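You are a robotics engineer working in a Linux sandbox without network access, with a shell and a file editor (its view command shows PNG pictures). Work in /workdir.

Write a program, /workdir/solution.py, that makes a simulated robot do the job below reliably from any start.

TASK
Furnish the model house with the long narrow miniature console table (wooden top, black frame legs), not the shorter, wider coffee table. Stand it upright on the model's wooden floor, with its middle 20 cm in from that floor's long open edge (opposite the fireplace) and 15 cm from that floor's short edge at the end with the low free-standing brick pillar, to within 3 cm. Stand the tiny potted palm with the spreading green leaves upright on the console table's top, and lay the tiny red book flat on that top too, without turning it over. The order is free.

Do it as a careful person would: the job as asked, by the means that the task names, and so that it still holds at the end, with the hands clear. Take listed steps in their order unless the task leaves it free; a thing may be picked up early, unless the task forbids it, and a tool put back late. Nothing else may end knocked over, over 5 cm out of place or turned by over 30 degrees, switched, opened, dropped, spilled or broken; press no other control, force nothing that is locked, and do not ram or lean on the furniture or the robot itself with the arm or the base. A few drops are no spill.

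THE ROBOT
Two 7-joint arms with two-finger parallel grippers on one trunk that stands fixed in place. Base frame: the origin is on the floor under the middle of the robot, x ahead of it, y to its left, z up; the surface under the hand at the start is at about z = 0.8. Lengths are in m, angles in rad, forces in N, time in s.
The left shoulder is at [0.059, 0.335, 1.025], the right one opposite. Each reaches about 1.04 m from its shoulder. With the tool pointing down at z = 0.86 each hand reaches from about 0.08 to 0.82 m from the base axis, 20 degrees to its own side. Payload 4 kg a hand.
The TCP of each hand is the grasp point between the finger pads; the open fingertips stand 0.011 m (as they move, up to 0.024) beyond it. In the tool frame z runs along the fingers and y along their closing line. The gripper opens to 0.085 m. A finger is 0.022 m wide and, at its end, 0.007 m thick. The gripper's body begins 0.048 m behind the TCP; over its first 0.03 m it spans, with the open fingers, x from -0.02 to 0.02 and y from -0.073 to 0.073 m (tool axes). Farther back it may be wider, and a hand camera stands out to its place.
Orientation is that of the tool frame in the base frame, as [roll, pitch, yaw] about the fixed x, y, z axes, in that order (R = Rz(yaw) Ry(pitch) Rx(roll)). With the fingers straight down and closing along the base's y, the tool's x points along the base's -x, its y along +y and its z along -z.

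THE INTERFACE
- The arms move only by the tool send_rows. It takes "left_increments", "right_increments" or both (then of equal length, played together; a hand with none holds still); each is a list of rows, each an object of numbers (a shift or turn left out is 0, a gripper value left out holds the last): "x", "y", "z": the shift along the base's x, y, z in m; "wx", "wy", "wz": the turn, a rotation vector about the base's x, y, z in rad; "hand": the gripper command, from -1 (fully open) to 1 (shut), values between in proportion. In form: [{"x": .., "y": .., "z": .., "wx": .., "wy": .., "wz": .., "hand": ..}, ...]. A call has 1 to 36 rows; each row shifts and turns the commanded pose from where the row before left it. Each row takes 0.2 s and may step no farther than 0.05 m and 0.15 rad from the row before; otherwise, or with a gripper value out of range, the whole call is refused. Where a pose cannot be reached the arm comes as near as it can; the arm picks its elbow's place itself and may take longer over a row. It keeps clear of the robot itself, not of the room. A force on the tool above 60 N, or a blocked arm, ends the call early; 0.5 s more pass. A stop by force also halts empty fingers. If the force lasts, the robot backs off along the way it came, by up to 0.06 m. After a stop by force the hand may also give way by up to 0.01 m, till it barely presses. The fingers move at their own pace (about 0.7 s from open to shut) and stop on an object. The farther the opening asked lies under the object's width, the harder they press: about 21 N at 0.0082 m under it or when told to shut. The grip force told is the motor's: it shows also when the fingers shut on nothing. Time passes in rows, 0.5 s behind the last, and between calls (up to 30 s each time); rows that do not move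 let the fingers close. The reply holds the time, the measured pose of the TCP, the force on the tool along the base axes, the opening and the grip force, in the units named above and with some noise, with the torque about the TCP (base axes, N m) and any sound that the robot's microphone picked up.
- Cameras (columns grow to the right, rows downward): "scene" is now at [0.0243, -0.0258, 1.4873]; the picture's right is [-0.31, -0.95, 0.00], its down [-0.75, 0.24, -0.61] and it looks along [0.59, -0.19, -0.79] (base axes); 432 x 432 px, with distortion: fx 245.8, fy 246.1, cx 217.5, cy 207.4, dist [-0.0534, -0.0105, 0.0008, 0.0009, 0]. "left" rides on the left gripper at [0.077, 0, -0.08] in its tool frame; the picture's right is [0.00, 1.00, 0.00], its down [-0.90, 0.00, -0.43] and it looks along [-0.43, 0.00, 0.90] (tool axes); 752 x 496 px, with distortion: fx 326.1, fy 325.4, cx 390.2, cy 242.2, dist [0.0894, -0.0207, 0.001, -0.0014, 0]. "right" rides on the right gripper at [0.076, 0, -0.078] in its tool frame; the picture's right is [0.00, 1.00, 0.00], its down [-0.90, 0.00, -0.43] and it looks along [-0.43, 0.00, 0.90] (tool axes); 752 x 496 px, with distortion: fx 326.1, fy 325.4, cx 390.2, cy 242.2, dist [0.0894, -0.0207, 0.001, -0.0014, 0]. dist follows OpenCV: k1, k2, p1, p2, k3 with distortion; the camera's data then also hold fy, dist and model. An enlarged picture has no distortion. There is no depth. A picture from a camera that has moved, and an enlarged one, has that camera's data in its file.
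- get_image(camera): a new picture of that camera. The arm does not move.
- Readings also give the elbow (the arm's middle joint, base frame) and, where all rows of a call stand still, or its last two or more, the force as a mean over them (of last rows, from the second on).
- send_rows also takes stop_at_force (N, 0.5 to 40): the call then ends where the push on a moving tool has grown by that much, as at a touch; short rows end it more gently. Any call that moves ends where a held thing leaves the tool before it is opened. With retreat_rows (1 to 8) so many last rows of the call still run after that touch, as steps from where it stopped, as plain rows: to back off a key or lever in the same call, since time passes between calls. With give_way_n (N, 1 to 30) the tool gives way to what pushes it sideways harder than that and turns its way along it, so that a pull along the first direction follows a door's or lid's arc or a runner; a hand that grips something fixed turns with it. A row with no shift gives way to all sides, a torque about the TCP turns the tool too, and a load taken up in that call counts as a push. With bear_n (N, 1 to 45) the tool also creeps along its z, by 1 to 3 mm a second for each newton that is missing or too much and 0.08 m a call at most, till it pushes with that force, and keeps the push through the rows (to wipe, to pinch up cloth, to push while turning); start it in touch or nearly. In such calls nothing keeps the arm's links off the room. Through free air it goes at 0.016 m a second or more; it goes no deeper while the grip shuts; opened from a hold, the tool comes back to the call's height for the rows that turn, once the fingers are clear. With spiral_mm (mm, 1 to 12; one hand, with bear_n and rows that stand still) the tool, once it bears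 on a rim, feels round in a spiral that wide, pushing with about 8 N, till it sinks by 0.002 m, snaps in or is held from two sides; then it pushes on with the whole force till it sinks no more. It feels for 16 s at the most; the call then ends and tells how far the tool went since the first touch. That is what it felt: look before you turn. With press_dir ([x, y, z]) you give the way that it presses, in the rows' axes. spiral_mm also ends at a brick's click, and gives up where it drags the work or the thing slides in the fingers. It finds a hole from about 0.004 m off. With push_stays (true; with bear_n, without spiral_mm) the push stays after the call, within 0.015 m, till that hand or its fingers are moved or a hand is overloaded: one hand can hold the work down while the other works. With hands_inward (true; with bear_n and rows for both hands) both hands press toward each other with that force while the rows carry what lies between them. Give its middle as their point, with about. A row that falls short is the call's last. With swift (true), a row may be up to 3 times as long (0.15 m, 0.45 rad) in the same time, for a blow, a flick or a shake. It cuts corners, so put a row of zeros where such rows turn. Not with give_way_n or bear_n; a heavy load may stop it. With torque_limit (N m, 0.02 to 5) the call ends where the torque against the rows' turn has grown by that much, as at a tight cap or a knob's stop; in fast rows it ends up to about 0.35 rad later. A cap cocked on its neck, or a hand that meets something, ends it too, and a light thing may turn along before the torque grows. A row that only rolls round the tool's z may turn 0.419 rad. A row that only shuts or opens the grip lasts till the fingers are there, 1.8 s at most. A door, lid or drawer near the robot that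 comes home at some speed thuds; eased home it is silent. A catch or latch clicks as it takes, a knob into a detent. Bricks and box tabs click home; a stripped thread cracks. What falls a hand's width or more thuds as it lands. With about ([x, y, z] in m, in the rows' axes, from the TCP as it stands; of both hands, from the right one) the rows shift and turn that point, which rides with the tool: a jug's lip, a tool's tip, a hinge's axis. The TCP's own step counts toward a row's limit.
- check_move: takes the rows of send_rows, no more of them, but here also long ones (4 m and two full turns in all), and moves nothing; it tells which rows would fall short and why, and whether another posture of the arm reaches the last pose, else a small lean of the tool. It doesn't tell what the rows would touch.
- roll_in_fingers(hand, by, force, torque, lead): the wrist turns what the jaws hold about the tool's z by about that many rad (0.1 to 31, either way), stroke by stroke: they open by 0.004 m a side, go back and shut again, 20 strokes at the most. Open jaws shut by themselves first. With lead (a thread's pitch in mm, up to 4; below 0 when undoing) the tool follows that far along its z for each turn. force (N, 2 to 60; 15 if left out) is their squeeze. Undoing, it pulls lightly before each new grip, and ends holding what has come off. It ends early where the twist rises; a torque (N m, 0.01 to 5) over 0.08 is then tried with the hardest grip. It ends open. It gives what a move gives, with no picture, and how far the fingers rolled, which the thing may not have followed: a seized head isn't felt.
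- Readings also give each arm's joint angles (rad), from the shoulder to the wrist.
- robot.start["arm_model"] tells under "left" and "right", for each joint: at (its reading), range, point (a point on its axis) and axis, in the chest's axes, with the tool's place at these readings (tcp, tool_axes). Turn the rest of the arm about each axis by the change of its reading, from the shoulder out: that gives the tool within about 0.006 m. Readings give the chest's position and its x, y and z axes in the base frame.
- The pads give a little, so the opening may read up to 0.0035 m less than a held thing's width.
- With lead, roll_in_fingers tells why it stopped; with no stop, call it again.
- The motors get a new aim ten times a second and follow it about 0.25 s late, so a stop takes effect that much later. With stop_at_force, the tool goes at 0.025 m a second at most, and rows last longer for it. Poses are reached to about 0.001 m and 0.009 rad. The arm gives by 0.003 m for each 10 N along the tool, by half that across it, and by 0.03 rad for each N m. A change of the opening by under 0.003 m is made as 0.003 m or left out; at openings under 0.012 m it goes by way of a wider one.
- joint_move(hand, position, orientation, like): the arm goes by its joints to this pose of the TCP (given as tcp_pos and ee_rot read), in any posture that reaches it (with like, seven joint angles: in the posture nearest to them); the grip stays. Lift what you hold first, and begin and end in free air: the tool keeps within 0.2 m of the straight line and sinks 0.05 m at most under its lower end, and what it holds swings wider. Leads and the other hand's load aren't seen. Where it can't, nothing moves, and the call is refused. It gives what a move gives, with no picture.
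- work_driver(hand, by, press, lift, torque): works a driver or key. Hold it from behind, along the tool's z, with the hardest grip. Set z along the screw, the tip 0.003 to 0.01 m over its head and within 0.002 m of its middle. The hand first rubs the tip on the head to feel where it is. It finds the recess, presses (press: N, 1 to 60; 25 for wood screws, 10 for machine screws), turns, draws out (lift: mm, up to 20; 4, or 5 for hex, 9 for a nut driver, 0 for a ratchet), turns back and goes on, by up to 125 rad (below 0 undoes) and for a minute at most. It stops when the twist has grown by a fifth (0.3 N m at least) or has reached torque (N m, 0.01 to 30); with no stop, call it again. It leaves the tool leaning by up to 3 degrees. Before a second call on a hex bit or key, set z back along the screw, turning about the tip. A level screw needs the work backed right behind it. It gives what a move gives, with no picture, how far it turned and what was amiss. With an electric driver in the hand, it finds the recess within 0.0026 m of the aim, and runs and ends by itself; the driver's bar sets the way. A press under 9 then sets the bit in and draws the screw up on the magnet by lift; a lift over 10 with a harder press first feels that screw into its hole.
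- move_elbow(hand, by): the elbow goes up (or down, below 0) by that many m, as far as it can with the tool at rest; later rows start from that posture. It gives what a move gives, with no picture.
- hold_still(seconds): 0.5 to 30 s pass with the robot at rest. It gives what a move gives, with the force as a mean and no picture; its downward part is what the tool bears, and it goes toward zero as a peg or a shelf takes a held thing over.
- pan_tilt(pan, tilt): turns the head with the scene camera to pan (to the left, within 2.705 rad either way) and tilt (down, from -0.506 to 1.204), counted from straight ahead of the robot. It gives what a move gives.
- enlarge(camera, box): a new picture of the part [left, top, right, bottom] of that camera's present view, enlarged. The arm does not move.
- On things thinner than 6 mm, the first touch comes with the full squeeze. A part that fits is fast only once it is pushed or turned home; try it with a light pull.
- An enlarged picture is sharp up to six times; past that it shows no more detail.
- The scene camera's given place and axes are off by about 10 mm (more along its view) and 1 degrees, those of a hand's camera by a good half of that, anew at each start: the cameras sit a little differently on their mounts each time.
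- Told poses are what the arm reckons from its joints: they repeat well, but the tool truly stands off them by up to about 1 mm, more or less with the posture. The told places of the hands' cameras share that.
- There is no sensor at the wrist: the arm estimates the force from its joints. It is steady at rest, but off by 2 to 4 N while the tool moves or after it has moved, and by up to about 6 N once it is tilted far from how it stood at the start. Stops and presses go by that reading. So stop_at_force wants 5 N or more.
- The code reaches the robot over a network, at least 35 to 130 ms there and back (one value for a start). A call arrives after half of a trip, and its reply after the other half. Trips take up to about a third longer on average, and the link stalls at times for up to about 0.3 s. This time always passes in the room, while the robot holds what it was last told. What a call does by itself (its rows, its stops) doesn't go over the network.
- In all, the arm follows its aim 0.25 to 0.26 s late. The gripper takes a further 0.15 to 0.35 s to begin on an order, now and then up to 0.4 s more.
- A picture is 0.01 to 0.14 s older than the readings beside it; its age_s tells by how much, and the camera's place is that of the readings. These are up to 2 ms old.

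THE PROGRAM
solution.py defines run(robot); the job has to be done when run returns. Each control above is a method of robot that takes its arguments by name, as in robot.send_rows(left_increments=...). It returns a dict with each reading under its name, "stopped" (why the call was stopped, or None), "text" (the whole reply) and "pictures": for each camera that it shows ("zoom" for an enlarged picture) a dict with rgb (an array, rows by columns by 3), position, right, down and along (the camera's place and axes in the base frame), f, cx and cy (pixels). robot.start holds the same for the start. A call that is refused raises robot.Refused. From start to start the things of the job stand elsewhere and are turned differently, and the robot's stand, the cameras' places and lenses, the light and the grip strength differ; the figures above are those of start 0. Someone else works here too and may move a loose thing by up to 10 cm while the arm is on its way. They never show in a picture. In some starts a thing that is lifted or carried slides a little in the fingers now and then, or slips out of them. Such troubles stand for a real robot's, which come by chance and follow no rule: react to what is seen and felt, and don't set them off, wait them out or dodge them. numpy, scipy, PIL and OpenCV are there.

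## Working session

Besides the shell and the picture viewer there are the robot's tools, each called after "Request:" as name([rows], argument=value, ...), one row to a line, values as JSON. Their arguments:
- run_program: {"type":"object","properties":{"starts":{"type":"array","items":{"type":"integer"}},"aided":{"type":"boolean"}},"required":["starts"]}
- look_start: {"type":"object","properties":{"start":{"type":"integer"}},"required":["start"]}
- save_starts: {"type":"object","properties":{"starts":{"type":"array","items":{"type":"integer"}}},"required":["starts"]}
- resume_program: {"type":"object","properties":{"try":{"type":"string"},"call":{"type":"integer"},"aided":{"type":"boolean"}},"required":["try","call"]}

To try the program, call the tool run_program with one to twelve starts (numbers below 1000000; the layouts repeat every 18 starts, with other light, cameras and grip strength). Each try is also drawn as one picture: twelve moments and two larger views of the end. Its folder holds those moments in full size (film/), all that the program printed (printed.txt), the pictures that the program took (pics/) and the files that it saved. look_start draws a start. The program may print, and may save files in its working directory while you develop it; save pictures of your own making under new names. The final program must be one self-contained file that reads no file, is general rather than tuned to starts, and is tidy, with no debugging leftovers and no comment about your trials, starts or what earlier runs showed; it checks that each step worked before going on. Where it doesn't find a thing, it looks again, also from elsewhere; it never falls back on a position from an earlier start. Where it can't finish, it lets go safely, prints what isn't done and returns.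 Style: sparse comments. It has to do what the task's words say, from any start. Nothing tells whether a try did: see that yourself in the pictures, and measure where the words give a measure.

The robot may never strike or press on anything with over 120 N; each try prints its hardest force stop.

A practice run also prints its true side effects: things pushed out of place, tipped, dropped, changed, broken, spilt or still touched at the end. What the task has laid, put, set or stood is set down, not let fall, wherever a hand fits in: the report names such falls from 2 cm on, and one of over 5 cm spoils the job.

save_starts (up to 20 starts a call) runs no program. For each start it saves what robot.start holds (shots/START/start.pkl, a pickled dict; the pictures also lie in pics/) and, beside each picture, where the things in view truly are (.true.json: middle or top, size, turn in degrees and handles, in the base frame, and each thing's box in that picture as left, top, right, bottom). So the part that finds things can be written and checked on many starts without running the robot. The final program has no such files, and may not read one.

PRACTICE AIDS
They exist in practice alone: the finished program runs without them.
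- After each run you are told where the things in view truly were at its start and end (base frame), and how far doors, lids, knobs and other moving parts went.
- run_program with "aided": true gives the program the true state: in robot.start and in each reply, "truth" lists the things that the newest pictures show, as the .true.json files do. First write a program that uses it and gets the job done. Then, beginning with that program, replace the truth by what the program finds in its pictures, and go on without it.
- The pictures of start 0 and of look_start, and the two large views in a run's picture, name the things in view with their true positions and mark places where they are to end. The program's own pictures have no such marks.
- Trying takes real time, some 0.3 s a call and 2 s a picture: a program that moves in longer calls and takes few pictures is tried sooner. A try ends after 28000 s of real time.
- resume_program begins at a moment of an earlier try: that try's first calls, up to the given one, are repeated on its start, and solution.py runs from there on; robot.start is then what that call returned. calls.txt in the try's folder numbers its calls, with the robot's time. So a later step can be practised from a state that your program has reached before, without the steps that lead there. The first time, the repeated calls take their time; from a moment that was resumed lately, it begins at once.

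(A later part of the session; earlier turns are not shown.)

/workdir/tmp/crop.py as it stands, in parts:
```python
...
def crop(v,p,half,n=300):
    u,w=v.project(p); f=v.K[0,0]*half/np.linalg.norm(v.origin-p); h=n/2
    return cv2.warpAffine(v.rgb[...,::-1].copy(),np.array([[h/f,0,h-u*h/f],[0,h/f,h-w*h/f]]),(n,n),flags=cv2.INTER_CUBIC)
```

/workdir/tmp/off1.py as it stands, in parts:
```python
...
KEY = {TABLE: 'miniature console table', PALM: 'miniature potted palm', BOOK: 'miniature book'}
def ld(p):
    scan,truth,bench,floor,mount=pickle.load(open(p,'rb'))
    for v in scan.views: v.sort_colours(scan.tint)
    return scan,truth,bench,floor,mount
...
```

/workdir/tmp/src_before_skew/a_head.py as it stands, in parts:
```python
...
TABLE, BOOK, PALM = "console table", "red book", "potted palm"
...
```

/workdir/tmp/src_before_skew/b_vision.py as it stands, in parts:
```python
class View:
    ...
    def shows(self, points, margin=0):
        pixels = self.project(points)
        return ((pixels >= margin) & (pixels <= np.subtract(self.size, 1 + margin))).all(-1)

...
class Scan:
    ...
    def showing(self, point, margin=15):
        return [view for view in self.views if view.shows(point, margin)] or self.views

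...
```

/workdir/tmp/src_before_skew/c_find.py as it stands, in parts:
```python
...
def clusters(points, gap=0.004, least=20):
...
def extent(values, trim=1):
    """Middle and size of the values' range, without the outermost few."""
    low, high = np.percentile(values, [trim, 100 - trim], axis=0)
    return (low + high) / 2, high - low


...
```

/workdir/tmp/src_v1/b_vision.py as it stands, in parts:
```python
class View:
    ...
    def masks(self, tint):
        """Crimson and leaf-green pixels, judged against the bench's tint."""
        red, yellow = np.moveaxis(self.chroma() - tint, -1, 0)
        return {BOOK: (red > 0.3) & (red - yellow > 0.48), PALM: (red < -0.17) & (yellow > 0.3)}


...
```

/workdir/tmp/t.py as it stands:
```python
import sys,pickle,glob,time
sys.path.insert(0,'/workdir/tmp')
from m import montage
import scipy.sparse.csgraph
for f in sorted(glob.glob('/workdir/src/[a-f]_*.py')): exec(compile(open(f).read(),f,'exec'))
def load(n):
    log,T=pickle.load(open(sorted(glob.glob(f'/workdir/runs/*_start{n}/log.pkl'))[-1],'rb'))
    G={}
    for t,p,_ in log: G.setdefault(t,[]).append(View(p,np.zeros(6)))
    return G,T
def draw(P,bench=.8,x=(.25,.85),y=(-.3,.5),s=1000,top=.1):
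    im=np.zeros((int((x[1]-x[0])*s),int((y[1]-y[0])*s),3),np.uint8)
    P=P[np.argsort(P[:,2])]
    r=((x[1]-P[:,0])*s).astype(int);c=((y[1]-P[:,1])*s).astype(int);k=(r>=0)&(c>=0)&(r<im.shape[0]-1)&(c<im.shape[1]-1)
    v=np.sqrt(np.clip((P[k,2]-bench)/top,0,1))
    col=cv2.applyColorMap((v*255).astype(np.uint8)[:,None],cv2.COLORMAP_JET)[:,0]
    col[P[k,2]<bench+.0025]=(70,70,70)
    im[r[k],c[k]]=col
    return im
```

```bash
cd /workdir; cat src/d_plan.py src/e_arm.py
```

```text
def hand_boxes(opening):
    """Boxes round the gripper and its camera, as low and high corners in tool axes from the fingertips."""
    half = opening * 500
    # Millimetres: from and to above the tips, behind, ahead, to each side.
    parts = np.array([(0, 6, 11.5, 11.5, half + 7), (6, 37, 11.5, 11.5, half + 14), (37, 50, 14.5, 14.5, half + 34),
                      (50, 62, 14.5, 14.5, half + 41), (62, 78, 20, 20, half + 50), (78, 104, 20, 20, 69),
                      (104, 150, 52, 40, 69), (104, 150, 0, 104, 14), (150, 210, 52, 40, 69), (150, 210, 0, 90, 46),
                      (210, 300, 52, 90, 69)]) / 1000
    start, end, behind, ahead, side = parts.T
    return np.stack([np.column_stack([-behind, -side, -end]), np.column_stack([ahead, side, -start])], 1)


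def corners(box):
    return np.array(list(itertools.product(*box.T)))


def gaps(points, tcp, axes, opening):
    local = np.float32((points - tcp) @ axes - [0, 0, TCP_TO_TIPS]).T
    return np.min([np.maximum(low[:, None] - local, local - high[:, None]).max(0)
                   for low, high in np.float32(hand_boxes(opening))], 0)


def is_steep(axes):
    return -axes[2, 2] < np.cos(0.52)


class Room:
    """All that stands higher than a place and could meet a hand there, as columns of points."""

    def __init__(self, cloud, floor, place):
        self.floor, self.level = floor, place[2]
        distance = np.linalg.norm((cloud - place)[:, :2], axis=1)
        order = [k for k in np.argsort(-cloud[:, 2]) if cloud[k, 2] > self.level + 0.003 and distance[k] < 0.36]
        cell = np.where(distance[order] < 0.06, 0.0015, 0.005)[:, None]
        tops = cloud[order][np.unique(np.round(cloud[order, :2] / cell) * cell, axis=0, return_index=True)[1]]
        columns = np.vstack([tops - drop * UP for drop in np.arange(0, 0.3, 0.01)])
        self.points = columns[columns[:, 2] > self.level + 0.003]

    def lean_price(self, tcp, axes):
        """A steep lean is for the clearing alone, with the wrist out of the house."""
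        if not is_steep(axes):
            return 0
        askew = abs(wrap(np.arctan2(-axes[1, 2], -axes[0, 2]) - self.floor.yaw - WAY_OUT))
        away = abs(self.floor.inset(tcp) - CLEARING)
        allowed = -axes[2, 2] > 0.4 and askew < 0.6 and (away < [0.09, 0.07]).all()
        return 4 * askew + 40 * np.linalg.norm(away) if allowed else np.inf

    def rate(self, tcp, axes, opening):
        """Rates the hand's clearance at that pose; minus infinity where it does not fit or reach."""
        price = self.lean_price(tcp, axes)
        if price == np.inf or spare_reach(tcp + 0.03 * UP, axes) < 0:
            return -np.inf
        twist = abs(tool_angles(axes, tcp)[0] - azimuth(tcp))
        if twist > 2.5:
            return -np.inf
        across = np.linalg.norm((self.points - tcp) @ axes[:, :2], axis=1)
        points = self.points[across < 0.13]
        millimetres = gaps(points, tcp, axes, opening) * 1000
        flat = points[:, 2] < self.level + 0.0055
        tall, low = (np.sort(np.r_[millimetres[part], 99, 99])[1] for part in (~flat, flat))
        if tall < -1:
            return -np.inf
        return min(tall, 4) * 2 + min(tall, 10) * 0.5 + np.clip(low, -3, 2) * 0.6 - 0.3 * twist - price


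@dataclass
class Load:
    """A held thing as it is to be set down: its foot and its axes in the tool frame."""
    name: str
    size: np.ndarray
    foot: np.ndarray
    frame: np.ndarray
    opening: float

    def tool_pose(self, foot, yaw):
        axes = yawed(yaw) @ self.frame.T
        return foot - axes @ self.foot, axes

    def bodies(self, axes):
        """Corners of the thing's and the hand's boxes, from the thing's foot in base axes."""
        own = corners(self.size * np.array([[-0.5, -0.5, 0], [0.5, 0.5, 1]])) @ self.frame.T
        hand = [corners(box) + [0, 0, TCP_TO_TIPS] - self.foot for box in hand_boxes(self.opening - 0.007)]
        return [body @ axes.T for body in [own] + hand]


@dataclass
class Grasp:
    """A pose of the tool on a thing, and that thing told from the side that is to come down."""
    tips: np.ndarray
    axes: np.ndarray
    width: float
    price: float
    rest: Thing
    turns_left: int
    over_ground: float = None
    opening: float = 0.04

    @property
    def tcp(self):
        return self.tips - TCP_TO_TIPS * self.axes[:, 2]

    def load(self, rest, tcp, axes):
        return Load(rest.name, rest.size, (rest.foot - tcp) @ axes, axes.T @ rest.axes, self.opening)


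def grasps_from_above(thing):
    def grasp(turn, tilt, shift, height, width, lowest, price):
        axes = thing.axes @ tool_axes([turn, tilt, 0])
        middle = thing.at(yawed(turn) @ [shift, 0, height])
        if thing.name == PALM and not (thing.fallen and abs(np.sin(turn)) > 0.5):
            middle += axes[:, 1] * extent((thing.points - middle) @ axes[:, 1])[0]
        tips = middle + axes[:, 2] * (height - lowest - 0.011 * abs(np.sin(tilt))) / np.cos(tilt)
        return Grasp(tips, axes, width, price + 6 * abs(tilt), thing, int(thing.fallen),
                     None if thing.name == TABLE else lowest)

    tilts, quarters = (0, 0.15, -0.15, 0.3), list(enumerate(np.arange(4) * np.pi / 2))
    if thing.name == TABLE:
        return [grasp(turn, tilt, shift, 0.034, thing.size[1], 0.021, 120 * abs(shift))
                for turn, tilt, shift in itertools.product((0, np.pi), tilts + (0.45,), np.arange(-3, 4) * 0.012)
                if not thing.fallen]
    if thing.on_edge or thing.on_crown:
        return []
    if thing.name == BOOK:
        square = [grasp(turn, tilt, shift + np.clip(tilt / 40, -0.007, 0.007), 0.002, thing.size[1 - k % 2], 0,
                        k % 2 + 24 * abs(tilt) + 300 * abs(shift))
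                  for (k, turn), tilt in itertools.product(quarters, (0, 0.1, 0.2, -0.2, 0.35, -0.35, 0.5))
                  for shift in np.arange(-2, 3) * (0.003 if abs(tilt) < 0.15 else 0.0015)]
        return square + [grasp(turn, 0, shift, 0.002, abs(yawed(turn)[:, 1]) @ thing.size, 0, 3.5 + 300 * abs(shift))
                         for turn in np.arange(24) * np.pi / 12 for shift in np.arange(-2, 3) * 0.0025]
    if thing.fallen:
        return [grasp(turn + skew, tilt, shift + 0.004 * np.cos(turn), 0.006, thing.size[1 - k % 2], 0.001,
                      4 * (k % 2) + 6 * abs(skew) + 300 * abs(shift))
                for (k, turn), skew, tilt, shift in itertools.product(quarters, (0, 0.25, -0.25), tilts,
                                                                      np.arange(-2, 3) * 0.004)]
    return [grasp(turn, tilt, shift, 0.014, extent(thing.points @ yawed(thing.yaw + turn)[:, 1])[1] + 0.0024, 0.002,
                  1.5 * abs(np.sin(2 * turn)) + 0.7 * abs(np.cos(turn)) + 400 * abs(shift))
            for turn, tilt, shift in itertools.product(np.arange(24) * np.pi / 12, tilts, (0, 0.003, -0.003))]


def leg_grasps(table):
    """Grasps on a leg frame, closing along the table's length, so that leaning the tool rolls the table."""
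    # Heading and tilt in the table's cross-section, the tips' place there, and quarter turns left afterwards.
    holds = [(0, -0.66, 0.010, 0.0083, 0), (np.pi, 0.91, 0.006, 0.010, 0), (0, -1.57, -0.005, 0.008, 1),
             (np.pi, 1.57, -0.005, 0.008, 1), (0, -2.23, 0, 0.017, 1), (np.pi, 2.48, 0, 0.017, 1),
             (0, -np.pi, 0, 0.018, 2)]
    length, width, height = table.size
    grasps = []
    for side, end, (heading, tilt, across, up, turns) in itertools.product((-1, 1), (-1, 1), holds):
        section = table.axes @ yawed(side * np.pi / 2)
        axes = section @ pitched(turns * np.pi / 2)
        size = np.array([height, length, width] if turns == 1 else [width, length, height])
        rest = Thing(TABLE, table.at(height / 2 * UP) - size[2] / 2 * axes[:, 2], axes, size)
        tips = table.foot + section @ [across, end * (length - BAR) / 2, up]
        grasps.append(Grasp(tips, section @ tool_axes([heading, tilt, 0]), BAR, 0, rest, turns))
    return [grasp for grasp in grasps if grasp.rest.axes[2, 2] < 0.9 or not is_steep(grasp.axes)]


def turning_grasps(thing):
    """Grasps with the wrist leaning so far that leaning it the other way turns a fallen thing over."""
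    if thing.name == TABLE:
        return leg_grasps(thing)
    if thing.on_crown:
        leaning = [(grasp, grasp.axes @ tool_axes([0, 1.08, 0]).T)
                   for grasp in grasps_from_above(replace(thing, fallen=False))]
        return [replace(grasp, rest=Thing(PALM, grasp.tips - 0.0097 * axes[:, 2], axes, np.full(3, 0.025)))
                for grasp, axes in leaning if axes[2, 2] < 0.5]
    if thing.name == PALM:
        rest = Thing(PALM, thing.at([-0.011, 0, 0.004]), thing.axes @ pitched(1.36), SIZE[PALM])
        axes = thing.axes @ tool_axes([np.pi, 0.79, 0])
        return [Grasp(thing.at([-0.0036, 0, 0.0085]), axes, thing.size[1], 0, rest, 0, 0.0007)]
    if thing.on_edge:
        return [Grasp(thing.foot + axes @ [shift, 0, thing.size[2] - 0.0065], axes @ tool_axes([0, 0, 0]),
                      thing.size[1], 300 * abs(shift), replace(thing, axes=axes @ pitched(TOPPLE)), 0)
                for axes in (thing.axes, thing.axes @ yawed(np.pi)) for shift in (0, 0.005, -0.005)]
    # The book is let go on end and well past upright, so that it tips onto its back.
    return [Grasp(thing.foot + axes @ [-0.002, 0, 0.0097], axes @ tool_axes([np.pi, 1.08, 0]), thing.size[1], 0,
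                  Thing(BOOK, thing.foot + axes @ [-0.0122, 0, 0.0037], axes @ pitched(1.87), np.full(3, 0.02)), 0, 0)
            for axes in (thing.axes, thing.axes @ yawed(np.pi))]


def plan_grasp(thing, cloud, floor):
    """The best grasp that the hand has room for, if there is any."""
    room = Room(cloud, floor, thing.place)
    # Under a fingertip even a veneer is too much for the thin book, so every edge near it counts.
    edges = cloud[thing.contains(cloud, 0.03) & ~thing.contains(cloud, 0.006), :2]
    edges = np.insert(edges, 2, thing.foot[2] + 0.0015, -1)
    options = grasps_from_above(thing) + (turning_grasps(thing) if thing.fallen else [])
    best = (-np.inf, None)
    for grasp, (slack, extra) in itertools.product(options, ((0.01, 0), (0.006, 1))):
        opening = max(grasp.width, 0.007) + slack
        rating = room.rate(grasp.tcp, grasp.axes, opening) - grasp.price - extra - 25 * grasp.turns_left
        if thing.name == BOOK and rating > best[0]:
            rating -= min(np.sum(gaps(edges, grasp.tcp, grasp.axes, opening) < 0.001) / 8, 7)
        if rating > best[0]:
            best = rating, replace(grasp, opening=opening)
    return best[1]


def plan_placing(load, options, cloud, floor, sequels=()):
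    """Picks among (foot, yaw, price) the one with the most room, also for one of the holds that are to follow."""
    room = Room(cloud, floor, np.mean([foot for foot, _, _ in options], 0))
    margin, best = 0.012 if load.name == TABLE else 0.004, (-np.inf, None)
    for foot, yaw, price in options:
        if room.lean_price(*load.tool_pose(foot, yaw)) == np.inf:
            continue
        if sequels:
            price -= max(-25, *(room.rate(*hold.tool_pose(foot, yaw), hold.opening) for hold in sequels))
        rating = room.rate(*load.tool_pose(foot, yaw), load.opening) - price if 15 - price > best[0] else -np.inf
        if rating > best[0]:
            crowding = Thing(load.name, foot, yawed(yaw), load.size).contains(room.points, margin).sum()
            if crowding < 30 and rating - crowding / 3 > best[0]:
                best = rating - crowding / 3, (foot, yaw)
    if best[1] is None:
        raise Setback(f"no room to set the {load.name} down")
    return best[1]


def plan_carry(load, start, end, cloud, ground_at):
    """Waypoints that keep the load low: round things rather than over them, turning where there is room."""
    feet = [tcp + tool_axes(angles) @ load.foot for tcp, angles in (start, end)]
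    detour = 0.18 if any(is_steep(tool_axes(angles)) for _, angles in (start, end)) else 0.08
    grid = Grid(feet, 0.004, detour + 0.12)
    cells = np.insert(grid.cells(), 2, 0, -1)
    ground = ground_at(cells)
    heights = ground.astype(np.float32)
    index = grid.index(cloud)
    inside = ((index >= 0) & (index < grid.shape)).all(1)
    np.maximum.at(heights, tuple(index[inside].T), cloud[inside, 2])
    between = (abs(cells - np.mean(feet, 0))[..., :2] < abs(feet[1] - feet[0])[:2] / 2 + detour).all(-1)

    def lowest(angles):
        """Least height of the foot over each cell, and the price of a step there."""
        axes, level = tool_axes(angles), np.full(grid.shape, -np.inf)
        for body in load.bodies(axes):
            outline = cv2.convexHull(np.int32(np.round(body[:, 1::-1] / grid.cell)))
            radius = int(abs(outline).max()) + 2
            kernel = cv2.fillConvexPoly(np.zeros((2 * radius + 1,) * 2, np.uint8), outline + radius, 1)
            kernel = cv2.dilate(kernel, np.ones((3, 3), np.uint8))
            level = np.maximum(level, cv2.dilate(heights, kernel) - body[:, 2].min() + HEADROOM[load.name])
        tight = ndimage.maximum_filter(level, 5) - level > 0.01
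        usable = between & (spare_reach(cells + level[..., None] * UP - axes @ load.foot, axes) > 0)
        return level, 1 + ((level - ground) / 0.02) ** 2 + 0.7 * tight + 1000 * ~usable

    numbers = np.arange(heights.size).reshape(grid.shape)
    links = [(numbers[:, :-1], numbers[:, 1:], 1), (numbers[:-1], numbers[1:], 1),
             (numbers[:-1, :-1], numbers[1:, 1:], 1.41), (numbers[:-1, 1:], numbers[1:, :-1], 1.41)]
    a, b, length = np.hstack([(p.ravel(), q.ravel(), np.full(p.size, d)) for p, q, d in links])
    a, b = a.astype(int), b.astype(int)
    turn = np.linspace(start[1], end[1], 2 + int(abs(end[1] - start[1]).sum() / 0.25))
    stages = [lowest(angles) for angles in turn]
    searches = [csgraph.dijkstra(sparse.coo_matrix((length * (price.flat[a] + price.flat[b]) / 2, (a, b)),
                                                   shape=(heights.size,) * 2),
                                 directed=False, indices=numbers[tuple(grid.index(foot))], return_predecessors=True)
                for foot, (_, price) in zip(feet, (stages[0], stages[-1]))]
    turning_level, turning_price = np.max(stages, 0).reshape(2, -1)
    turning = np.argmin(searches[0][0] + searches[1][0] + 5 * len(turn) * turning_price)
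    legs = []
    for foot, (_, angles), (level, _), (_, before) in zip(feet, (start, end), (stages[0], stages[-1]), searches):
        path = [turning]
        while before[path[-1]] >= 0:
            path.append(before[path[-1]])
        levels = level.flat[path]
        levels[0] = turning_level[turning]
        places = cells.reshape(-1, 3)[path] + ndimage.maximum_filter(levels, 9)[:, None] * UP
        places = np.vstack([places[::3], np.r_[foot[:2], places[-1, 2]]])
        legs.append([(place, angles) for place in places])
    turning = [(np.maximum(legs[0][0][0], legs[1][0][0]), angles) for angles in turn[1:-1]]
    return [(place - tool_axes(angles) @ load.foot, angles) for place, angles in legs[0][::-1] + turning + legs[1]]


class Arm:
    """The left arm with its gripper and camera."""

    def __init__(self, robot):
        self.robot, self.reading = robot, robot.start
        self.lens = robot.start["pictures"]["left"]
        self.mount, self.asked = np.zeros(6), FULL_OPENING

    @property
    def tcp(self):
        return np.array(self.reading["left_tcp_pos"])

    @property
    def axes(self):
        return Rotation.from_euler("xyz", self.reading["left_ee_rot"]).as_matrix()

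    @property
    def angles(self):
        return tool_angles(self.axes, self.tcp)

    @property
    def width(self):
        return self.reading["left_width"]

    def lift_elbow(self):
        """Leaning the hand swings the elbow out over the bench's tall things; this brings it back up."""
        reach = self.tcp - WRIST_TO_TCP * self.axes[:, 2] - SHOULDER
        plane = yawed(np.arctan2(reach[1], reach[0])) @ pitched(-np.arcsin(reach[2] / np.linalg.norm(reach)))
        _, out, up = (self.reading["left_elbow"] - SHOULDER) @ plane
        if abs(out) > 0.12:
            with contextlib.suppress(self.robot.Refused):
                self.reading = self.robot.move_elbow(hand="left", by=float(np.hypot(out, up) - up))

    def send(self, side, poses, **options):
        """Plays the poses, one a row, and lets the arm settle. Tells why it stopped early, if it did."""
        here = self.reading[side + "_tcp_pos"], Rotation.from_euler("xyz", self.reading[side + "_ee_rot"]).as_matrix()
        rows = [dict(zip(("x", "y", "z", "wx", "wy", "wz"),
                         np.r_[b[0] - a[0], Rotation.from_matrix(b[1] @ a[1].T).as_rotvec()].tolist()))
                for a, b in zip([here] + poses, poses + poses[-1:])]
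        rows.append({"x": 0.0})
        swinging = side == "left" and not options and any(is_steep(axes) for _, axes in poses)
        count = 6 if swinging else 36
        for first in range(0, len(rows), count):
            if side == "left" and not options:
                self.lift_elbow()
            self.reading = self.robot.send_rows(**{side + "_increments": rows[first:first + count]}, **options)
            if self.reading["stopped"]:
                return self.reading["stopped"]
        return None

    def play(self, waypoints, step, **options):
        poses, last = [], np.r_[self.tcp, self.angles]
        for position, angles in waypoints:
            goal = np.r_[position, angles]
            count = max(np.linalg.norm(goal[:3] - last[:3]) / step, np.abs(goal[3:] - last[3:]).sum() / 0.13, 1)
            poses += [(p[:3], tool_axes(p[3:])) for p in np.linspace(last, goal, int(np.ceil(count)) + 1)[1:]]
            last = goal
        return self.send("left", poses, **options)

    def follow(self, waypoints, step=0.04, slack=0.006, **options):
        stopped = self.play(waypoints, step, **options)
        if stopped or np.linalg.norm(self.tcp - waypoints[-1][0]) > slack:
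            raise Setback(f"the hand did not get there: {stopped or 'out of reach'}")

    def touch_down(self, expected, beyond):
        """Creeps down to a little beyond the expected height; true if something held the hand up."""
        bottom = np.r_[self.tcp[:2], expected - beyond], self.angles
        for _ in range(4):
            before = self.tcp[2]
            if not self.play([bottom], 0.001, stop_at_force=5):
                return False
            if self.tcp[2] < expected + 0.0025 or self.tcp[2] > before - 0.001:
                break
        return True

    def holding(self):
        return self.reading["left_gripper_force"] > 6 and self.width > self.asked + 0.0008

    def set_opening(self, opening):
        command = float(np.clip(1 - 2 * opening / FULL_OPENING, -1, 1))
        self.reading = self.robot.send_rows(left_increments=[{"hand": command}])
        self.asked = opening

    def look(self, target=None, span=None, over_fingers=True):
        """Enlarges a span around the target, or else all that the open fingers leave free."""
        f, cx, cy = (self.lens[k] for k in ("f", "cx", "cy"))
        rows, columns = self.lens["rgb"].shape[:2]
        lowest = cy + 0.18 * f if over_fingers else rows
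        u, v, half = cx, 0, lowest / 2 * columns / rows
        if target is not None:
            x, y, z = (target - self.tcp) @ self.axes - CAMERA
            depth = 0.903 * z - 0.43 * x
            u, v = cx + f * y / depth, cy - f * (0.903 * x + 0.43 * z) / depth
            half = min(half, f * span / 2 / depth)
        tall = half * rows / columns
        u, v = np.clip(u, half, columns - half), np.clip(v, tall, lowest - tall)
        reply = self.robot.enlarge(camera="left", box=[round(k) for k in (u - half, v - tall, u + half, v + tall)])
        return View(reply["pictures"]["zoom"], self.mount)

    def get_ready(self):
        """Folds the right arm up out of the way and gives the left one a posture with room in every joint."""
        shoulder = SHOULDER * [1, -1, 1]
        position = np.array(self.reading["right_tcp_pos"])
        bearing = np.arctan2(*(position - shoulder)[1::-1])
        start = Rotation.from_euler("xyz", self.reading["right_ee_rot"]).as_matrix()
        poses, last = [], np.r_[position, bearing, 0]

        def axes(turn, pitch):
            return Rotation.from_euler("ZY", [turn, -pitch]).as_matrix() @ yawed(-bearing) @ start

        for turn, pitch, wrist in ((bearing, 0.9, [0.3, 0, 0.5]), (-0.3, 1.2, [0.18, 0, 0.55])):
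            goal = np.r_[shoulder + yawed(turn) @ wrist + WRIST_TO_TCP * axes(turn, pitch)[:, 2], turn, pitch]
            poses += [(p[:3], axes(*p[3:])) for p in np.linspace(last, goal, 19)[1:]]
            last = goal
        self.send("right", poses)
        self.reading = self.robot.joint_move(
            hand="left", position=[0.5, 0.15, 1.08], like=[0.3, 0.45, 0, 1.45, 0, 1.25, 0],
            orientation=Rotation.from_matrix(tool_axes([0, 0.25, 0])).as_euler("xyz").tolist())
```

```bash
cd /workdir; cat src/f_job.py src/z_dev.py; cat tmp/off1.py tmp/crop.py tmp/p1.py
```

```text
class Job:
    def __init__(self, robot):
        self.arm = Arm(robot)
        self.bench, self.tint, self.floor = BENCH_GUESS, None, None
        self.mapped = np.empty((0, 3))
        self.last_seen, self.doubted = {}, np.zeros(3)
        self.table = self.load = None
        self.undone = [TABLE, BOOK, PALM]
        self.tries_left = dict.fromkeys(self.undone, TRIES)
        self.setbacks = 0

    @property
    def cloud(self):
        return np.vstack([self.mapped, self.floor.walls()])

    def column(self, tcp, angles):
        """Waypoints straight up to the travel height, drawn in toward the shoulder where reach runs out."""
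        heights = np.arange(self.bench + TRAVEL_HEIGHT, tcp[2] + 0.01, -0.035)[::-1]
        return [within_reach(np.r_[tcp[:2], z], angles) for z in heights]

    def rise(self):
        waypoints = self.column(self.arm.tcp, self.arm.angles)
        if waypoints:
            self.arm.follow(waypoints, slack=0.05)
        if self.arm.width < FULL_OPENING - 0.005:
            self.arm.set_opening(FULL_OPENING)

    def views_from(self, stations, target=None, span=None):
        self.rise()
        views = []
        for x, y, heading, tilt in stations:
            angles = np.array([heading, tilt, 0])
            self.arm.follow([within_reach([x, y, self.bench + CAMERA_HEIGHT] - tool_axes(angles) @ CAMERA, angles)])
            views.append(self.arm.look(target, span))
        return views

    def take_in(self, scan):
        """Puts a scan into the map and names the things of the job that it shows."""
        high = scan.points[:, 2] > self.bench + 0.03
        fresh = np.vstack([scan.points[~high]] + clusters(scan.points[high], 0.008))
        # Nothing on the open floor is this tall; such points are plank lines taken for one another.
        over_floor = (abs(self.floor.inset(fresh) - [0.205, 0.11]) < [0.1, 0.105]).all(1)
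        fresh, old = fresh[~over_floor | (fresh[:, 2] < self.bench + 0.085)], self.mapped
        confirmed = spatial.cKDTree(fresh).query(old, distance_upper_bound=0.012)[0] < 1
        self.mapped = np.vstack([old[~scan.covers(old) | (confirmed & (old[:, 2] > self.bench + 0.075))], fresh])
        things = (find_table(scan, self.floor), find_flat_book(scan) or find_standing_book(scan, self.floor),
                  find_palm(scan, self.floor))
        things = {thing.name: thing for thing in things if thing}
        self.last_seen.update({name: thing.place for name, thing in things.items()})
        return things

    def survey(self):
        """Looks over the bench and the house; the first time, this also calibrates the camera."""
        views = self.views_from(SURVEY)
        if self.floor:
            return self.take_in(Scan(views, self.bench, self.tint))
        self.arm.mount, features = calibrate(views)
        self.tint = np.median([view.chroma()[::8, ::8] for view in views[:6]], (0, 1, 2))
        self.bench = np.percentile(features[:, 2], 15)
        scan = Scan(views, self.bench, self.tint)
        levels = scan.points[abs(scan.points[:, 2] - self.bench) < 0.005, 2]
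        self.bench = max(np.arange(levels.min(), levels.max(), 0.0002), key=lambda z: (abs(levels - z) < 0.0008).sum())
        self.floor = find_floor(scan, self.bench)
        if not self.floor:
            raise Setback("the floor's corner by the low pillar was not seen")
        return self.take_in(scan)

    def scan(self, point, span=0.32, twist=0.0, aside=0.0):
        """Four views of a point that keep the hand off the chimney; after each setback from other places."""
        twist = wrap(twist + 0.55 * self.setbacks, np.pi / 2)
        inset = self.floor.inset(point + aside)
        over = self.floor.spot(np.minimum(inset, [0.23, 0.2]) if (inset > 0.12).all() else inset)
        distance, bearing = np.linalg.norm((over - SHOULDER)[:2]), azimuth(over)
        tilt = 0.2 + 1.8 * max(distance - 0.69, 0)
        heading = bearing + (1.4 if distance < 0.47 or over[1] > 0.28 else 0)
        offsets = np.array([[-1, -1, 0], [1, -1, 0], [1, 1, 0], [-1, 1, 0]]) * [0.04, 0.045, 0] @ yawed(twist).T
        places = over + (offsets - [CAMERA_HEIGHT * np.tan(tilt - 0.17), 0, 0]) @ yawed(heading).T
        views = self.views_from([(x, y, heading, tilt) for x, y, _ in places], point + 0.015 * UP, span)
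        return self.take_in(Scan(views, self.bench, self.tint))

    def searches(self, name):
        """Ever wider looks for a thing, yielding what each one shows."""
        middle = self.last_seen.get(name, np.array([0.55, 0.1, self.bench]))
        yield self.scan(middle, 0.5, 0.6)
        yield self.survey()
        places = [np.array([x, y, self.bench]) for x in (0.38, 0.55, 0.72) for y in np.arange(-0.25, 0.36, 0.2)]
        for place in sorted(places, key=lambda p: np.linalg.norm(p - middle)):
            if np.linalg.norm((place - SHOULDER)[:2]) < 0.8:
                yield self.scan(place, 0.5)

    def locate(self, name):
        """A fresh, centred look at the thing and at what stands round it."""
        searches, aside = self.searches(name), 0.0
        for attempt in range(5):
            point = self.last_seen.get(name)
            thing = None if point is None else self.scan(point, aside=aside).get(name)
            if thing and np.linalg.norm((thing.place - point)[:2]) < 0.03:
                return thing
            if not thing and not any(name in things for things in searches):
                self.tries_left[name] -= TRIES // 2
                break
            overlooked = point is not None and np.linalg.norm(self.last_seen[name] - point) < 0.03
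            aside = 0.055 * overlooked * yawed(2.4 * attempt + self.setbacks)[:, 0]
        raise Setback(f"the {name} was not found")

    def squeeze(self, thing, width):
        """Shuts the fingers step by step, just enough for a firm hold."""
        arm, narrowest = self.arm, 0.01 if thing.fallen else 0.015
        for opening in [SIZE[BOOK][1] - 0.0065] if thing.name == BOOK else width - 0.0035 - 0.0032 * np.arange(5):
            arm.set_opening(max(opening, 0))
            if opening < narrowest or (arm.holding() and arm.width > arm.asked + 0.0018):
                break
        return arm.holding()

    def belonging_to(self, thing, points):
        if thing.name != TABLE:
            return thing.contains(points, 0.008 if thing.on_edge else 0.003 if thing.name == BOOK else 0.004)
        x, _, z = thing.local(points).T
        return thing.contains(points, 0.007) & ((z > 0.025) | ((abs(x) > 0.053) & (z > -0.005)))

    def grasp_for(self, thing):
        cloud = self.cloud
        return plan_grasp(thing, cloud[~self.belonging_to(thing, cloud)], self.floor)

    def take(self, thing):
        arm, name, grasp = self.arm, thing.name, self.grasp_for(thing)
        if not grasp:
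            raise Setback(f"no room to take the {name}")
        tcp, back, left = grasp.tcp, -grasp.axes[:, 2], -grasp.axes[:, 1]
        angles = tool_angles(grasp.axes, tcp)
        hover = within_reach(tcp + 0.03 * back + 0.015 * UP, angles)
        arm.set_opening(grasp.opening)
        arm.follow(self.column(*hover)[::-1] + [hover], 0.03)
        target, span = thing.at(thing.size[2] * UP), 0.07
        if name == TABLE:
            target, span = target + 0.035 * grasp.axes[:, 0] * (not thing.fallen), 0.2 if thing.fallen else 0.16
        view = arm.look(target, span, over_fingers=False)
        view.sort_colours(self.tint)
        offset = offset_in_close_up(view, thing, left)
        # A close-up that fails again, where a fresh scan has shown the thing again, is itself at fault.
        if offset is None and np.linalg.norm(thing.place - self.doubted) > 0.004:
            self.doubted = thing.place
            raise Setback(f"the {name} is no longer where it was seen")
        if thing.on_edge and not title_shows(view, thing.at(thing.size[2] / 2 * UP)):
            grasp.rest.axes = grasp.rest.axes @ pitched(-2 * TOPPLE)
        shift = (offset or 0) * left
        above = tcp + shift + (0 if grasp.over_ground is None else 0.004) * UP
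        arm.follow([(above + 0.028 * back, angles), (above, angles)], 0.006, stop_at_force=8)
        if grasp.over_ground is not None:
            if arm.touch_down(tcp[2] - grasp.over_ground, 0.0035):
                shift[2] = arm.tcp[2] + grasp.over_ground - tcp[2]
            arm.follow([(tcp + shift, angles)])
        self.load = grasp.load(grasp.rest, arm.tcp - shift, arm.axes)
        if not self.squeeze(thing, grasp.width):
            low = thing.foot[2] < self.floor.ground_at(thing.foot) + 0.01
            if name == BOOK and low and not thing.on_edge and not is_steep(grasp.axes):
                self.slide_clear(thing)
            raise Setback(f"the fingers missed the {name}")
        gone = self.belonging_to(thing, self.mapped)
        if name == TABLE and not thing.fallen:
            gone |= self.belonging_to(thing, self.mapped - 0.017 * UP)
        self.mapped = self.mapped[~gone]
        return grasp

    def slide_clear(self, book):
        """The fingertips have ridden up on the book: draws it toward barer ground."""
        arm, cloud = self.arm, self.cloud
        edges = spatial.cKDTree(cloud[~book.contains(cloud, 0.006), :2])
        room = Room(cloud[~book.contains(cloud, 0.003)], self.floor, book.foot + 0.003 * UP)
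        shifts = [0.016 * yawed(angle)[:, 0] for angle in np.arange(16) * np.pi / 8]
        shifts = [shift for shift in shifts if room.rate(arm.tcp + shift, arm.axes, arm.width) > 2]
        shift = max(shifts, key=lambda s: edges.query((book.foot + s)[:2], 8)[0][-1], default=np.zeros(3))
        arm.follow([(arm.tcp + shift, arm.angles), (arm.tcp + shift + 0.012 * UP, arm.angles)], 0.004)

    def carry(self, tcp, angles):
        """Brings the load to just over its place."""
        arm, load = self.arm, self.load
        over = tcp + HEADROOM[load.name] * UP
        for _ in range(3):
            way = plan_carry(load, (arm.tcp, arm.angles), (tcp, angles), self.cloud, self.floor.ground_at)
            stopped = arm.play(way + [(over, angles)], 0.018)
            foot = arm.tcp + arm.axes @ load.foot
            self.last_seen[load.name] = np.r_[foot[:2], self.floor.ground_at(foot)]
            if not arm.holding():
                raise Setback(f"the {load.name} slipped out")
            if not stopped:
                break
        if np.linalg.norm(arm.tcp - over) > 0.005:
            raise Setback(f"the {load.name} could not be brought to its place")

    def set_down(self, options, sequels=()):
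        arm, load, width = self.arm, self.load, self.arm.width
        foot, yaw = plan_placing(load, options, self.cloud, self.floor, sequels)
        tcp, axes = load.tool_pose(foot, yaw)
        self.carry(tcp, tool_angles(axes, tcp))
        if load.name == PALM and foot[2] > self.floor.corner[2] + 0.02 and abs(arm.width - width) > 0.0007:
            raise Setback(f"the {PALM} has tilted in the fingers")
        if not arm.touch_down(tcp[2], 0.008):
            raise Setback(f"nothing bears the {load.name}")
        self.let_go()

    def let_go(self):
        arm, load, self.load = self.arm, self.load, None
        arm.set_opening(load.opening)
        arm.follow([(arm.tcp - 0.03 * arm.axes[:, 2], arm.angles)], 0.006)

    def places_for(self, name):
        """Where the thing may go, as foot, yaw and price."""
        if name == TABLE:
            floor = self.floor
            return [(floor.spot(GOAL + shift), floor.yaw + k * np.pi / 2, 4 * (k % 2) + 400 * np.hypot(*shift))
                    for shift in itertools.product((0, -0.008, 0.008), repeat=2) for k in range(4)]
        along = self.table.axes[:, 0] * np.sign(self.table.axes[:, 0] @ (self.table.foot - SHOULDER))
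        best = -0.034 if name == BOOK else 0.005
        # The palm's yaw is free, so the fingers get to close across the top.
        closing = self.load.frame[1]
        yaw = self.table.yaw + (np.arctan2(closing[0], closing[1]) if name == PALM else 0)
        return [(self.table.at(SIZE[TABLE][2] * UP) + shift * along, yaw + k * np.pi / 2,
                 60 * abs(shift - best) + 2 * (k % 2)) for shift in np.arange(-0.045, 0.046, 0.005) for k in range(4)]

    def clearing(self):
        """Places on the open floor before the table's place that bear the whole load."""
        floor, options = self.floor, []
        for shift, turn in itertools.product(np.mgrid[-4:5, -1:5].reshape(2, -1).T * 0.02, np.arange(24) * np.pi / 12):
            if CLEARING[1] + shift[1] - abs(yawed(WAY_OUT + turn)[1]) @ self.load.size / 2 > 0.02:
                options.append((floor.spot(CLEARING + shift), floor.yaw + WAY_OUT + turn, 20 * np.hypot(*shift)))
        return [option for option in options if self.load.name == TABLE or not self.on_tables_place(option[0])]

    def on_tables_place(self, point):
        return (abs(self.floor.inset(point) - GOAL) < [0.1, 0.05]).all() and point[2] < self.floor.corner[2] + 0.015

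    def barred_by_table(self, name, thing):
        """Whether a small thing lies under the table, or so close to it that the hand does not fit."""
        if name == TABLE or not self.table.contains(self.last_seen.get(name, self.table.foot), 0.12):
            return False
        if thing:
            return self.on_tables_place(thing.place) and not self.grasp_for(thing)
        x, y, _ = self.floor.spot(GOAL - [0, 0.24])
        view, = self.views_from([(x, y, self.floor.yaw, 0.25)], self.table.foot, 0.25)
        view.sort_colours(self.tint)
        marks = view.on_plane(np.argwhere(view.masks[name])[:, ::-1], self.floor.corner[2] + 0.005)
        return self.table.contains(marks, 0.015).sum() > 50

    def make_way(self):
        """Moves the table, with what is on it, to the floor's edge."""
        floor, table = self.floor, self.locate(TABLE)
        if table.fallen:
            self.handle(table)
            return
        self.take(table)
        self.set_down([(floor.spot(PARKING + shift), floor.yaw + k * np.pi, 100 * np.hypot(*shift))
                       for shift in itertools.product((0, -0.01, 0.01), (0, 0.01, 0.02)) for k in range(2)])

    def handle(self, thing):
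        """Puts the thing in its place; a fallen one is turned in the clearing, or laid there ready for that."""
        grasp = self.take(thing)
        if not thing.fallen:
            waiting = thing.name != TABLE and TABLE in self.undone
            self.set_down(self.clearing() if waiting else self.places_for(thing.name))
            return
        sequels = [turning.load(grasp.rest, turning.tcp, turning.axes) for turning in turning_grasps(thing)
                   if turning.turns_left == grasp.turns_left - 1]
        self.set_down(self.clearing(), sequels)

    def in_place(self, thing):
        if not thing or thing.fallen:
            return False
        if thing.name == TABLE:
            level = thing.axes[2, 2] > 0.985 and abs(thing.axes[2, 0]) < 0.02
            return level and np.linalg.norm(thing.foot - self.floor.spot(GOAL)) < 0.02
        return self.table and (abs(self.table.local(thing.foot) - SIZE[TABLE][2] * UP) < [0.054, 0.008, 0.004]).all()

    def inspect(self):
        """Looks at the table's place and notes what is left to do."""
        things = self.scan(self.floor.spot(GOAL), 0.3)
        self.table = things.get(TABLE)
        self.undone = [name for name in (TABLE, BOOK, PALM) if not self.in_place(things.get(name))]
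        return things

    def recover(self):
        """Sets down whatever is still held, in the clearing or else right below, and draws the hand up."""
        arm = self.arm
        if self.load and arm.holding():
            try:
                self.set_down(self.clearing())
            except Setback:
                if self.load and arm.holding():
                    arm.touch_down(self.bench - (arm.axes @ self.load.foot)[2], 0.003)
        if self.load:
            self.let_go()
        self.rise()

    def step(self):
        """Checks the work so far and takes on the next thing; false when there is nothing more to try."""
        self.recover()
        if not self.floor:
            self.survey()
        things = self.inspect()
        in_the_way = [name for name in things if name != TABLE and self.on_tables_place(things[name].place)]
        due = in_the_way + [TABLE] if TABLE in self.undone else self.undone
        name = next((name for name in due if self.tries_left[name] > 0), None)
        if not name:
            return False
        self.tries_left[name] -= 1
        if name != TABLE and TABLE in self.undone:
            self.table = self.locate(TABLE)
        if self.barred_by_table(name, things.get(name)):
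            self.make_way()
            return True
        thing = self.locate(name)
        if self.in_place(thing):
            raise Setback(f"the looks at the {name} disagree")
        self.handle(thing)
        return True


def run(robot):
    job = Job(robot)
    with contextlib.suppress(robot.Refused):
        job.arm.get_ready()
    while job.setbacks < 2 * TRIES:
        try:
            if not job.step():
                break
        except (Setback, robot.Refused) as setback:
            job.setbacks += 1
            print("Setback:", setback)
    with contextlib.suppress(Setback, robot.Refused):
        job.recover()
    print("Not done: " + ", ".join(job.undone) if job.undone else "Done.")


# ---- development harness ----
import pickle, time, traceback
_run = run
import sys, types
sys.modules['t'] = _m = types.ModuleType('t')
for _k, _c in list(globals().items()):
    if isinstance(_c, type) and _c.__module__ == __name__: _c.__module__ = 't'; setattr(_m, _k, _c)
def run(robot):
    out = open('dev.txt', 'w'); el = open('elbow.txt', 'w'); truth = {}; keep = []; n = [0]
    KEY = {TABLE: 'miniature console table', PALM: 'miniature potted palm', BOOK: 'miniature book'}
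    def log(*a):
        print('#%d' % n[0], *[np.round(x, 4).tolist() if isinstance(x, np.ndarray) else x for x in a], file=out, flush=True)
    def note(x):
        for t in x.get('truth') or []:
            if t['name'] == 'miniature book' and any(abs(t['centre'][0] - a - dx) < .003 and abs(t['centre'][1] - b - dy) < .003 for a, b in ((.664, .137), (.67, .164)) for dx in (0, -.05) for dy in (0, .05, .1)): continue
            truth[t['name']] = t
    def tr(name):
        t = truth.get(KEY[name]); return t and (t['centre'], t['yaw'], t['tilt'])
    class W:
        start = robot.start; Refused = robot.Refused
        def __getattr__(s, k):
            def f(**kw):
                x = getattr(robot, k)(**kw); n[0] += 1; note(x)
                if x.get('left_elbow'): print(n[0], k, kw.get('by', ''), x['left_elbow'], x['left_joint angles'], x['left_tcp_pos'], file=el, flush=True)
                if n[0] > 1500: raise SystemError('too long')
                if x.get('stopped'): log('   stop:', x['stopped'][:75], x.get('left_tcp_pos'), x.get('left_width'), x.get('left_gripper_force'))
                return x
            return f
    note(robot.start)
    if 'left' not in robot.start.get('pictures', {}): robot.start['pictures'] = robot.get_image(camera='left')['pictures']
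    if robot.start['t'] > 20: Arm.get_ready = lambda s: None
    def hook(cls, name, after):
        old = getattr(cls, name) if cls else globals()[name]
        def new(*a, **k):
            t = time.time()
            try: r = old(*a, **k)
            except Setback as e:
                if name in ('take', 'set_down', 'locate', 'inspect', 'survey'): log('SETBACK in', name, e)
                raise
            after(r, *a); return r
        setattr(cls, name, new) if cls else globals().__setitem__(name, new)
    def took(r, job, scan):
        log('scan', len(scan.views), *[(k[-5:] + '!' * int(t.fallen), t.place.round(4).tolist(), round(np.degrees(t.yaw)), round(np.degrees(np.arccos(min(t.axes[2, 2], 1)))), tr(k) or '') for k, t in r.items()])
        pickle.dump((scan, dict(truth), job.bench, job.floor, job.arm.mount), open('scan%03d.pkl' % n[0], 'wb'))
    hook(Job, 'take_in', took)
    hook(Job, 'survey', lambda r, j: log('survey', round(j.bench, 4), j.floor.spot(GOAL), j.arm.mount * 1e3))
    hook(Job, 'inspect', lambda r, j: log('undone', j.undone))
    hook(None, 'plan_grasp', lambda g, t, c, f: log('no grasp') if not g else log('grasp', t.name, g.tcp, tool_angles(g.axes, g.tcp), round(g.width, 4), round(g.opening, 4), 'left', g.turns_left, 'rate %.1f' % Room(c, f, t.place).rate(g.tcp, g.axes, g.opening)))
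    hook(None, 'offset_in_close_up', lambda r, *a: log('offset', r))
    def held(tag):
        def f(r, j, *a):
            name = j.load.name; v = j.arm.look(j.arm.tcp + j.arm.axes[:, 2] * .014, .12 if name == TABLE else .05, False) if 'truth' in robot.start else None
            log(tag, name, j.arm.tcp, j.arm.angles, j.arm.width, j.arm.reading['left_gripper_force'], tr(name))
            keep.append((tag, name, v, j.arm.tcp, j.arm.axes, tr(name))); pickle.dump(keep, open('held.pkl', 'wb'))
        return f
    hook(Job, 'take', held('picked')); hook(Job, 'carry', held('carried'))
    def way(r, load, *a):
        p = np.array([w[0] + tool_axes(w[1]) @ load.foot for w in r]); log('way', len(p), 'len %.2f' % np.linalg.norm(np.diff(p, axis=0), axis=1).sum(), 'z', ((p[::3, 2] - .8) * 1e3).round().astype(int))
        pickle.dump((load, a[0], a[1], a[2], p), open('way%03d.pkl' % n[0], 'wb'))
    hook(None, 'plan_carry', way)
    hook(None, 'plan_placing', lambda r, *a: log('place', r[0], round(r[1], 2)))
    hook(Arm, 'touch_down', lambda r, arm, e, b: log('touch', r, 'off %.1f' % ((arm.tcp[2] - e) * 1e3)))
    try: _run(W())
    except Exception: log(traceback.format_exc()); print('CRASH', traceback.format_exc()[-300:])
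from t import *
import t as T, re, os
KEY = {TABLE: 'miniature console table', PALM: 'miniature potted palm', BOOK: 'miniature book'}
def ld(p):
    scan,truth,bench,floor,mount=pickle.load(open(p,'rb'))
    for v in scan.views: v.sort_colours(scan.tint)
    return scan,truth,bench,floor,mount
if __name__=='__main__':
  for run in sys.argv[1:]:
    fs=sorted(glob.glob(f'/workdir/runs/{run}/scan*.pkl'),key=lambda s:int(re.findall(r'scan(\d+)',s)[0]))
    for p in fs[:16]:
        scan,truth,bench,floor,mount=ld(p)
        if floor is None: floor=find_floor(scan,bench)
        t0=time.time()
        up=find_table(scan,floor); tip=None
        t1=time.time()
        things=[x for x in (up or tip,find_flat_book(scan) or find_standing_book(scan,floor),find_palm(scan,floor)) if x]
        s=''
        for x in things:
            tr=truth.get(KEY[x.name]); c=x.at([0,0,x.size[2]/2])
            s+=' %s%s %s'%(x.name[-5:],'!'*int(x.fallen),((c-tr['centre'])*1e3).round(0).astype(int).tolist() if tr else c.round(3).tolist())+(' t%d'%tr['tilt'] if tr and tr['tilt']>3 else '')
        print(run[-3:],os.path.basename(p)[4:-4],len(scan.views),'%.1fs'%(t1-t0),s,flush=True)
from re_ import *
def crop(v,p,half,n=300):
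    u,w=v.project(p); f=v.K[0,0]*half/np.linalg.norm(v.origin-p); h=n/2
    return cv2.warpAffine(v.rgb[...,::-1].copy(),np.array([[h/f,0,h-u*h/f],[0,h/f,h-w*h/f]]),(n,n),flags=cv2.INTER_CUBIC)
from off1 import *
E={0:[],1:[]};bad=[]
fs=sorted(glob.glob('/workdir/runs/02[5-9]*/scan*.pkl'))
for p in fs[int(sys.argv[1])::2]:
    scan,truth,bench,floor,mount=pickle.load(open(p,'rb')); t=truth.get(KEY[PALM])
    if floor is None or not t or sum(v.shows(np.array(t['centre']),40) for v in scan.views)<4: continue
    for v in scan.views: v.sort_colours(scan.tint)
    th=find_palm(scan,floor); tag=p[14:17]+'_'+p[-15:-4].replace('/scan',':')
    if th is None or th.fallen!=(t['tilt']>40): bad.append((tag,t['tilt'],th and th.fallen)); continue
    E[int(th.fallen)].append(np.r_[(th.foot-t['centre'])*1e3])
for k in E: print(k,len(E[k]),np.percentile(E[k],[0,5,50,95,100],axis=0).round(1).tolist())
print(len(bad),bad[:20])
```

```bash
cd /workdir/tmp; cat > q1.py <<'E'
from off1 import *
from crop import crop
ims=[]
for f in ('041','174','182'):
    scan,truth,bench,floor,mount=ld(f'/workdir/runs/036_start18/scan{f}.pkl')
    p=np.array(truth[KEY[PALM]]['centre']); print(f,p,scan.tint)
    for l in clusters(scan.coloured[PALM],0.008,5):
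        m,s=extent(l); print('  ',len(l),m.round(3),s.round(4))
    for v in scan.showing(p)[:4]:
        if v.shows(p,15):
            a=crop(v,p,0.03); rgb=v.rgb; v.rgb=np.uint8(v.masks[PALM][...,None]*np.array([255,255,255])); b=crop(v,p,0.03); v.rgb=rgb
            ims.append(np.vstack([a,b]))
cv2.imwrite('a.png',np.hstack(ims[:6]))
E
python q1.py
```

```text
041 [0.549 0.114 0.811] [0.04991436 0.16741371]
174 [0.549 0.114 0.811] [0.04991436 0.16741371]
182 [0.549 0.114 0.811] [0.04991436 0.16741371]
```

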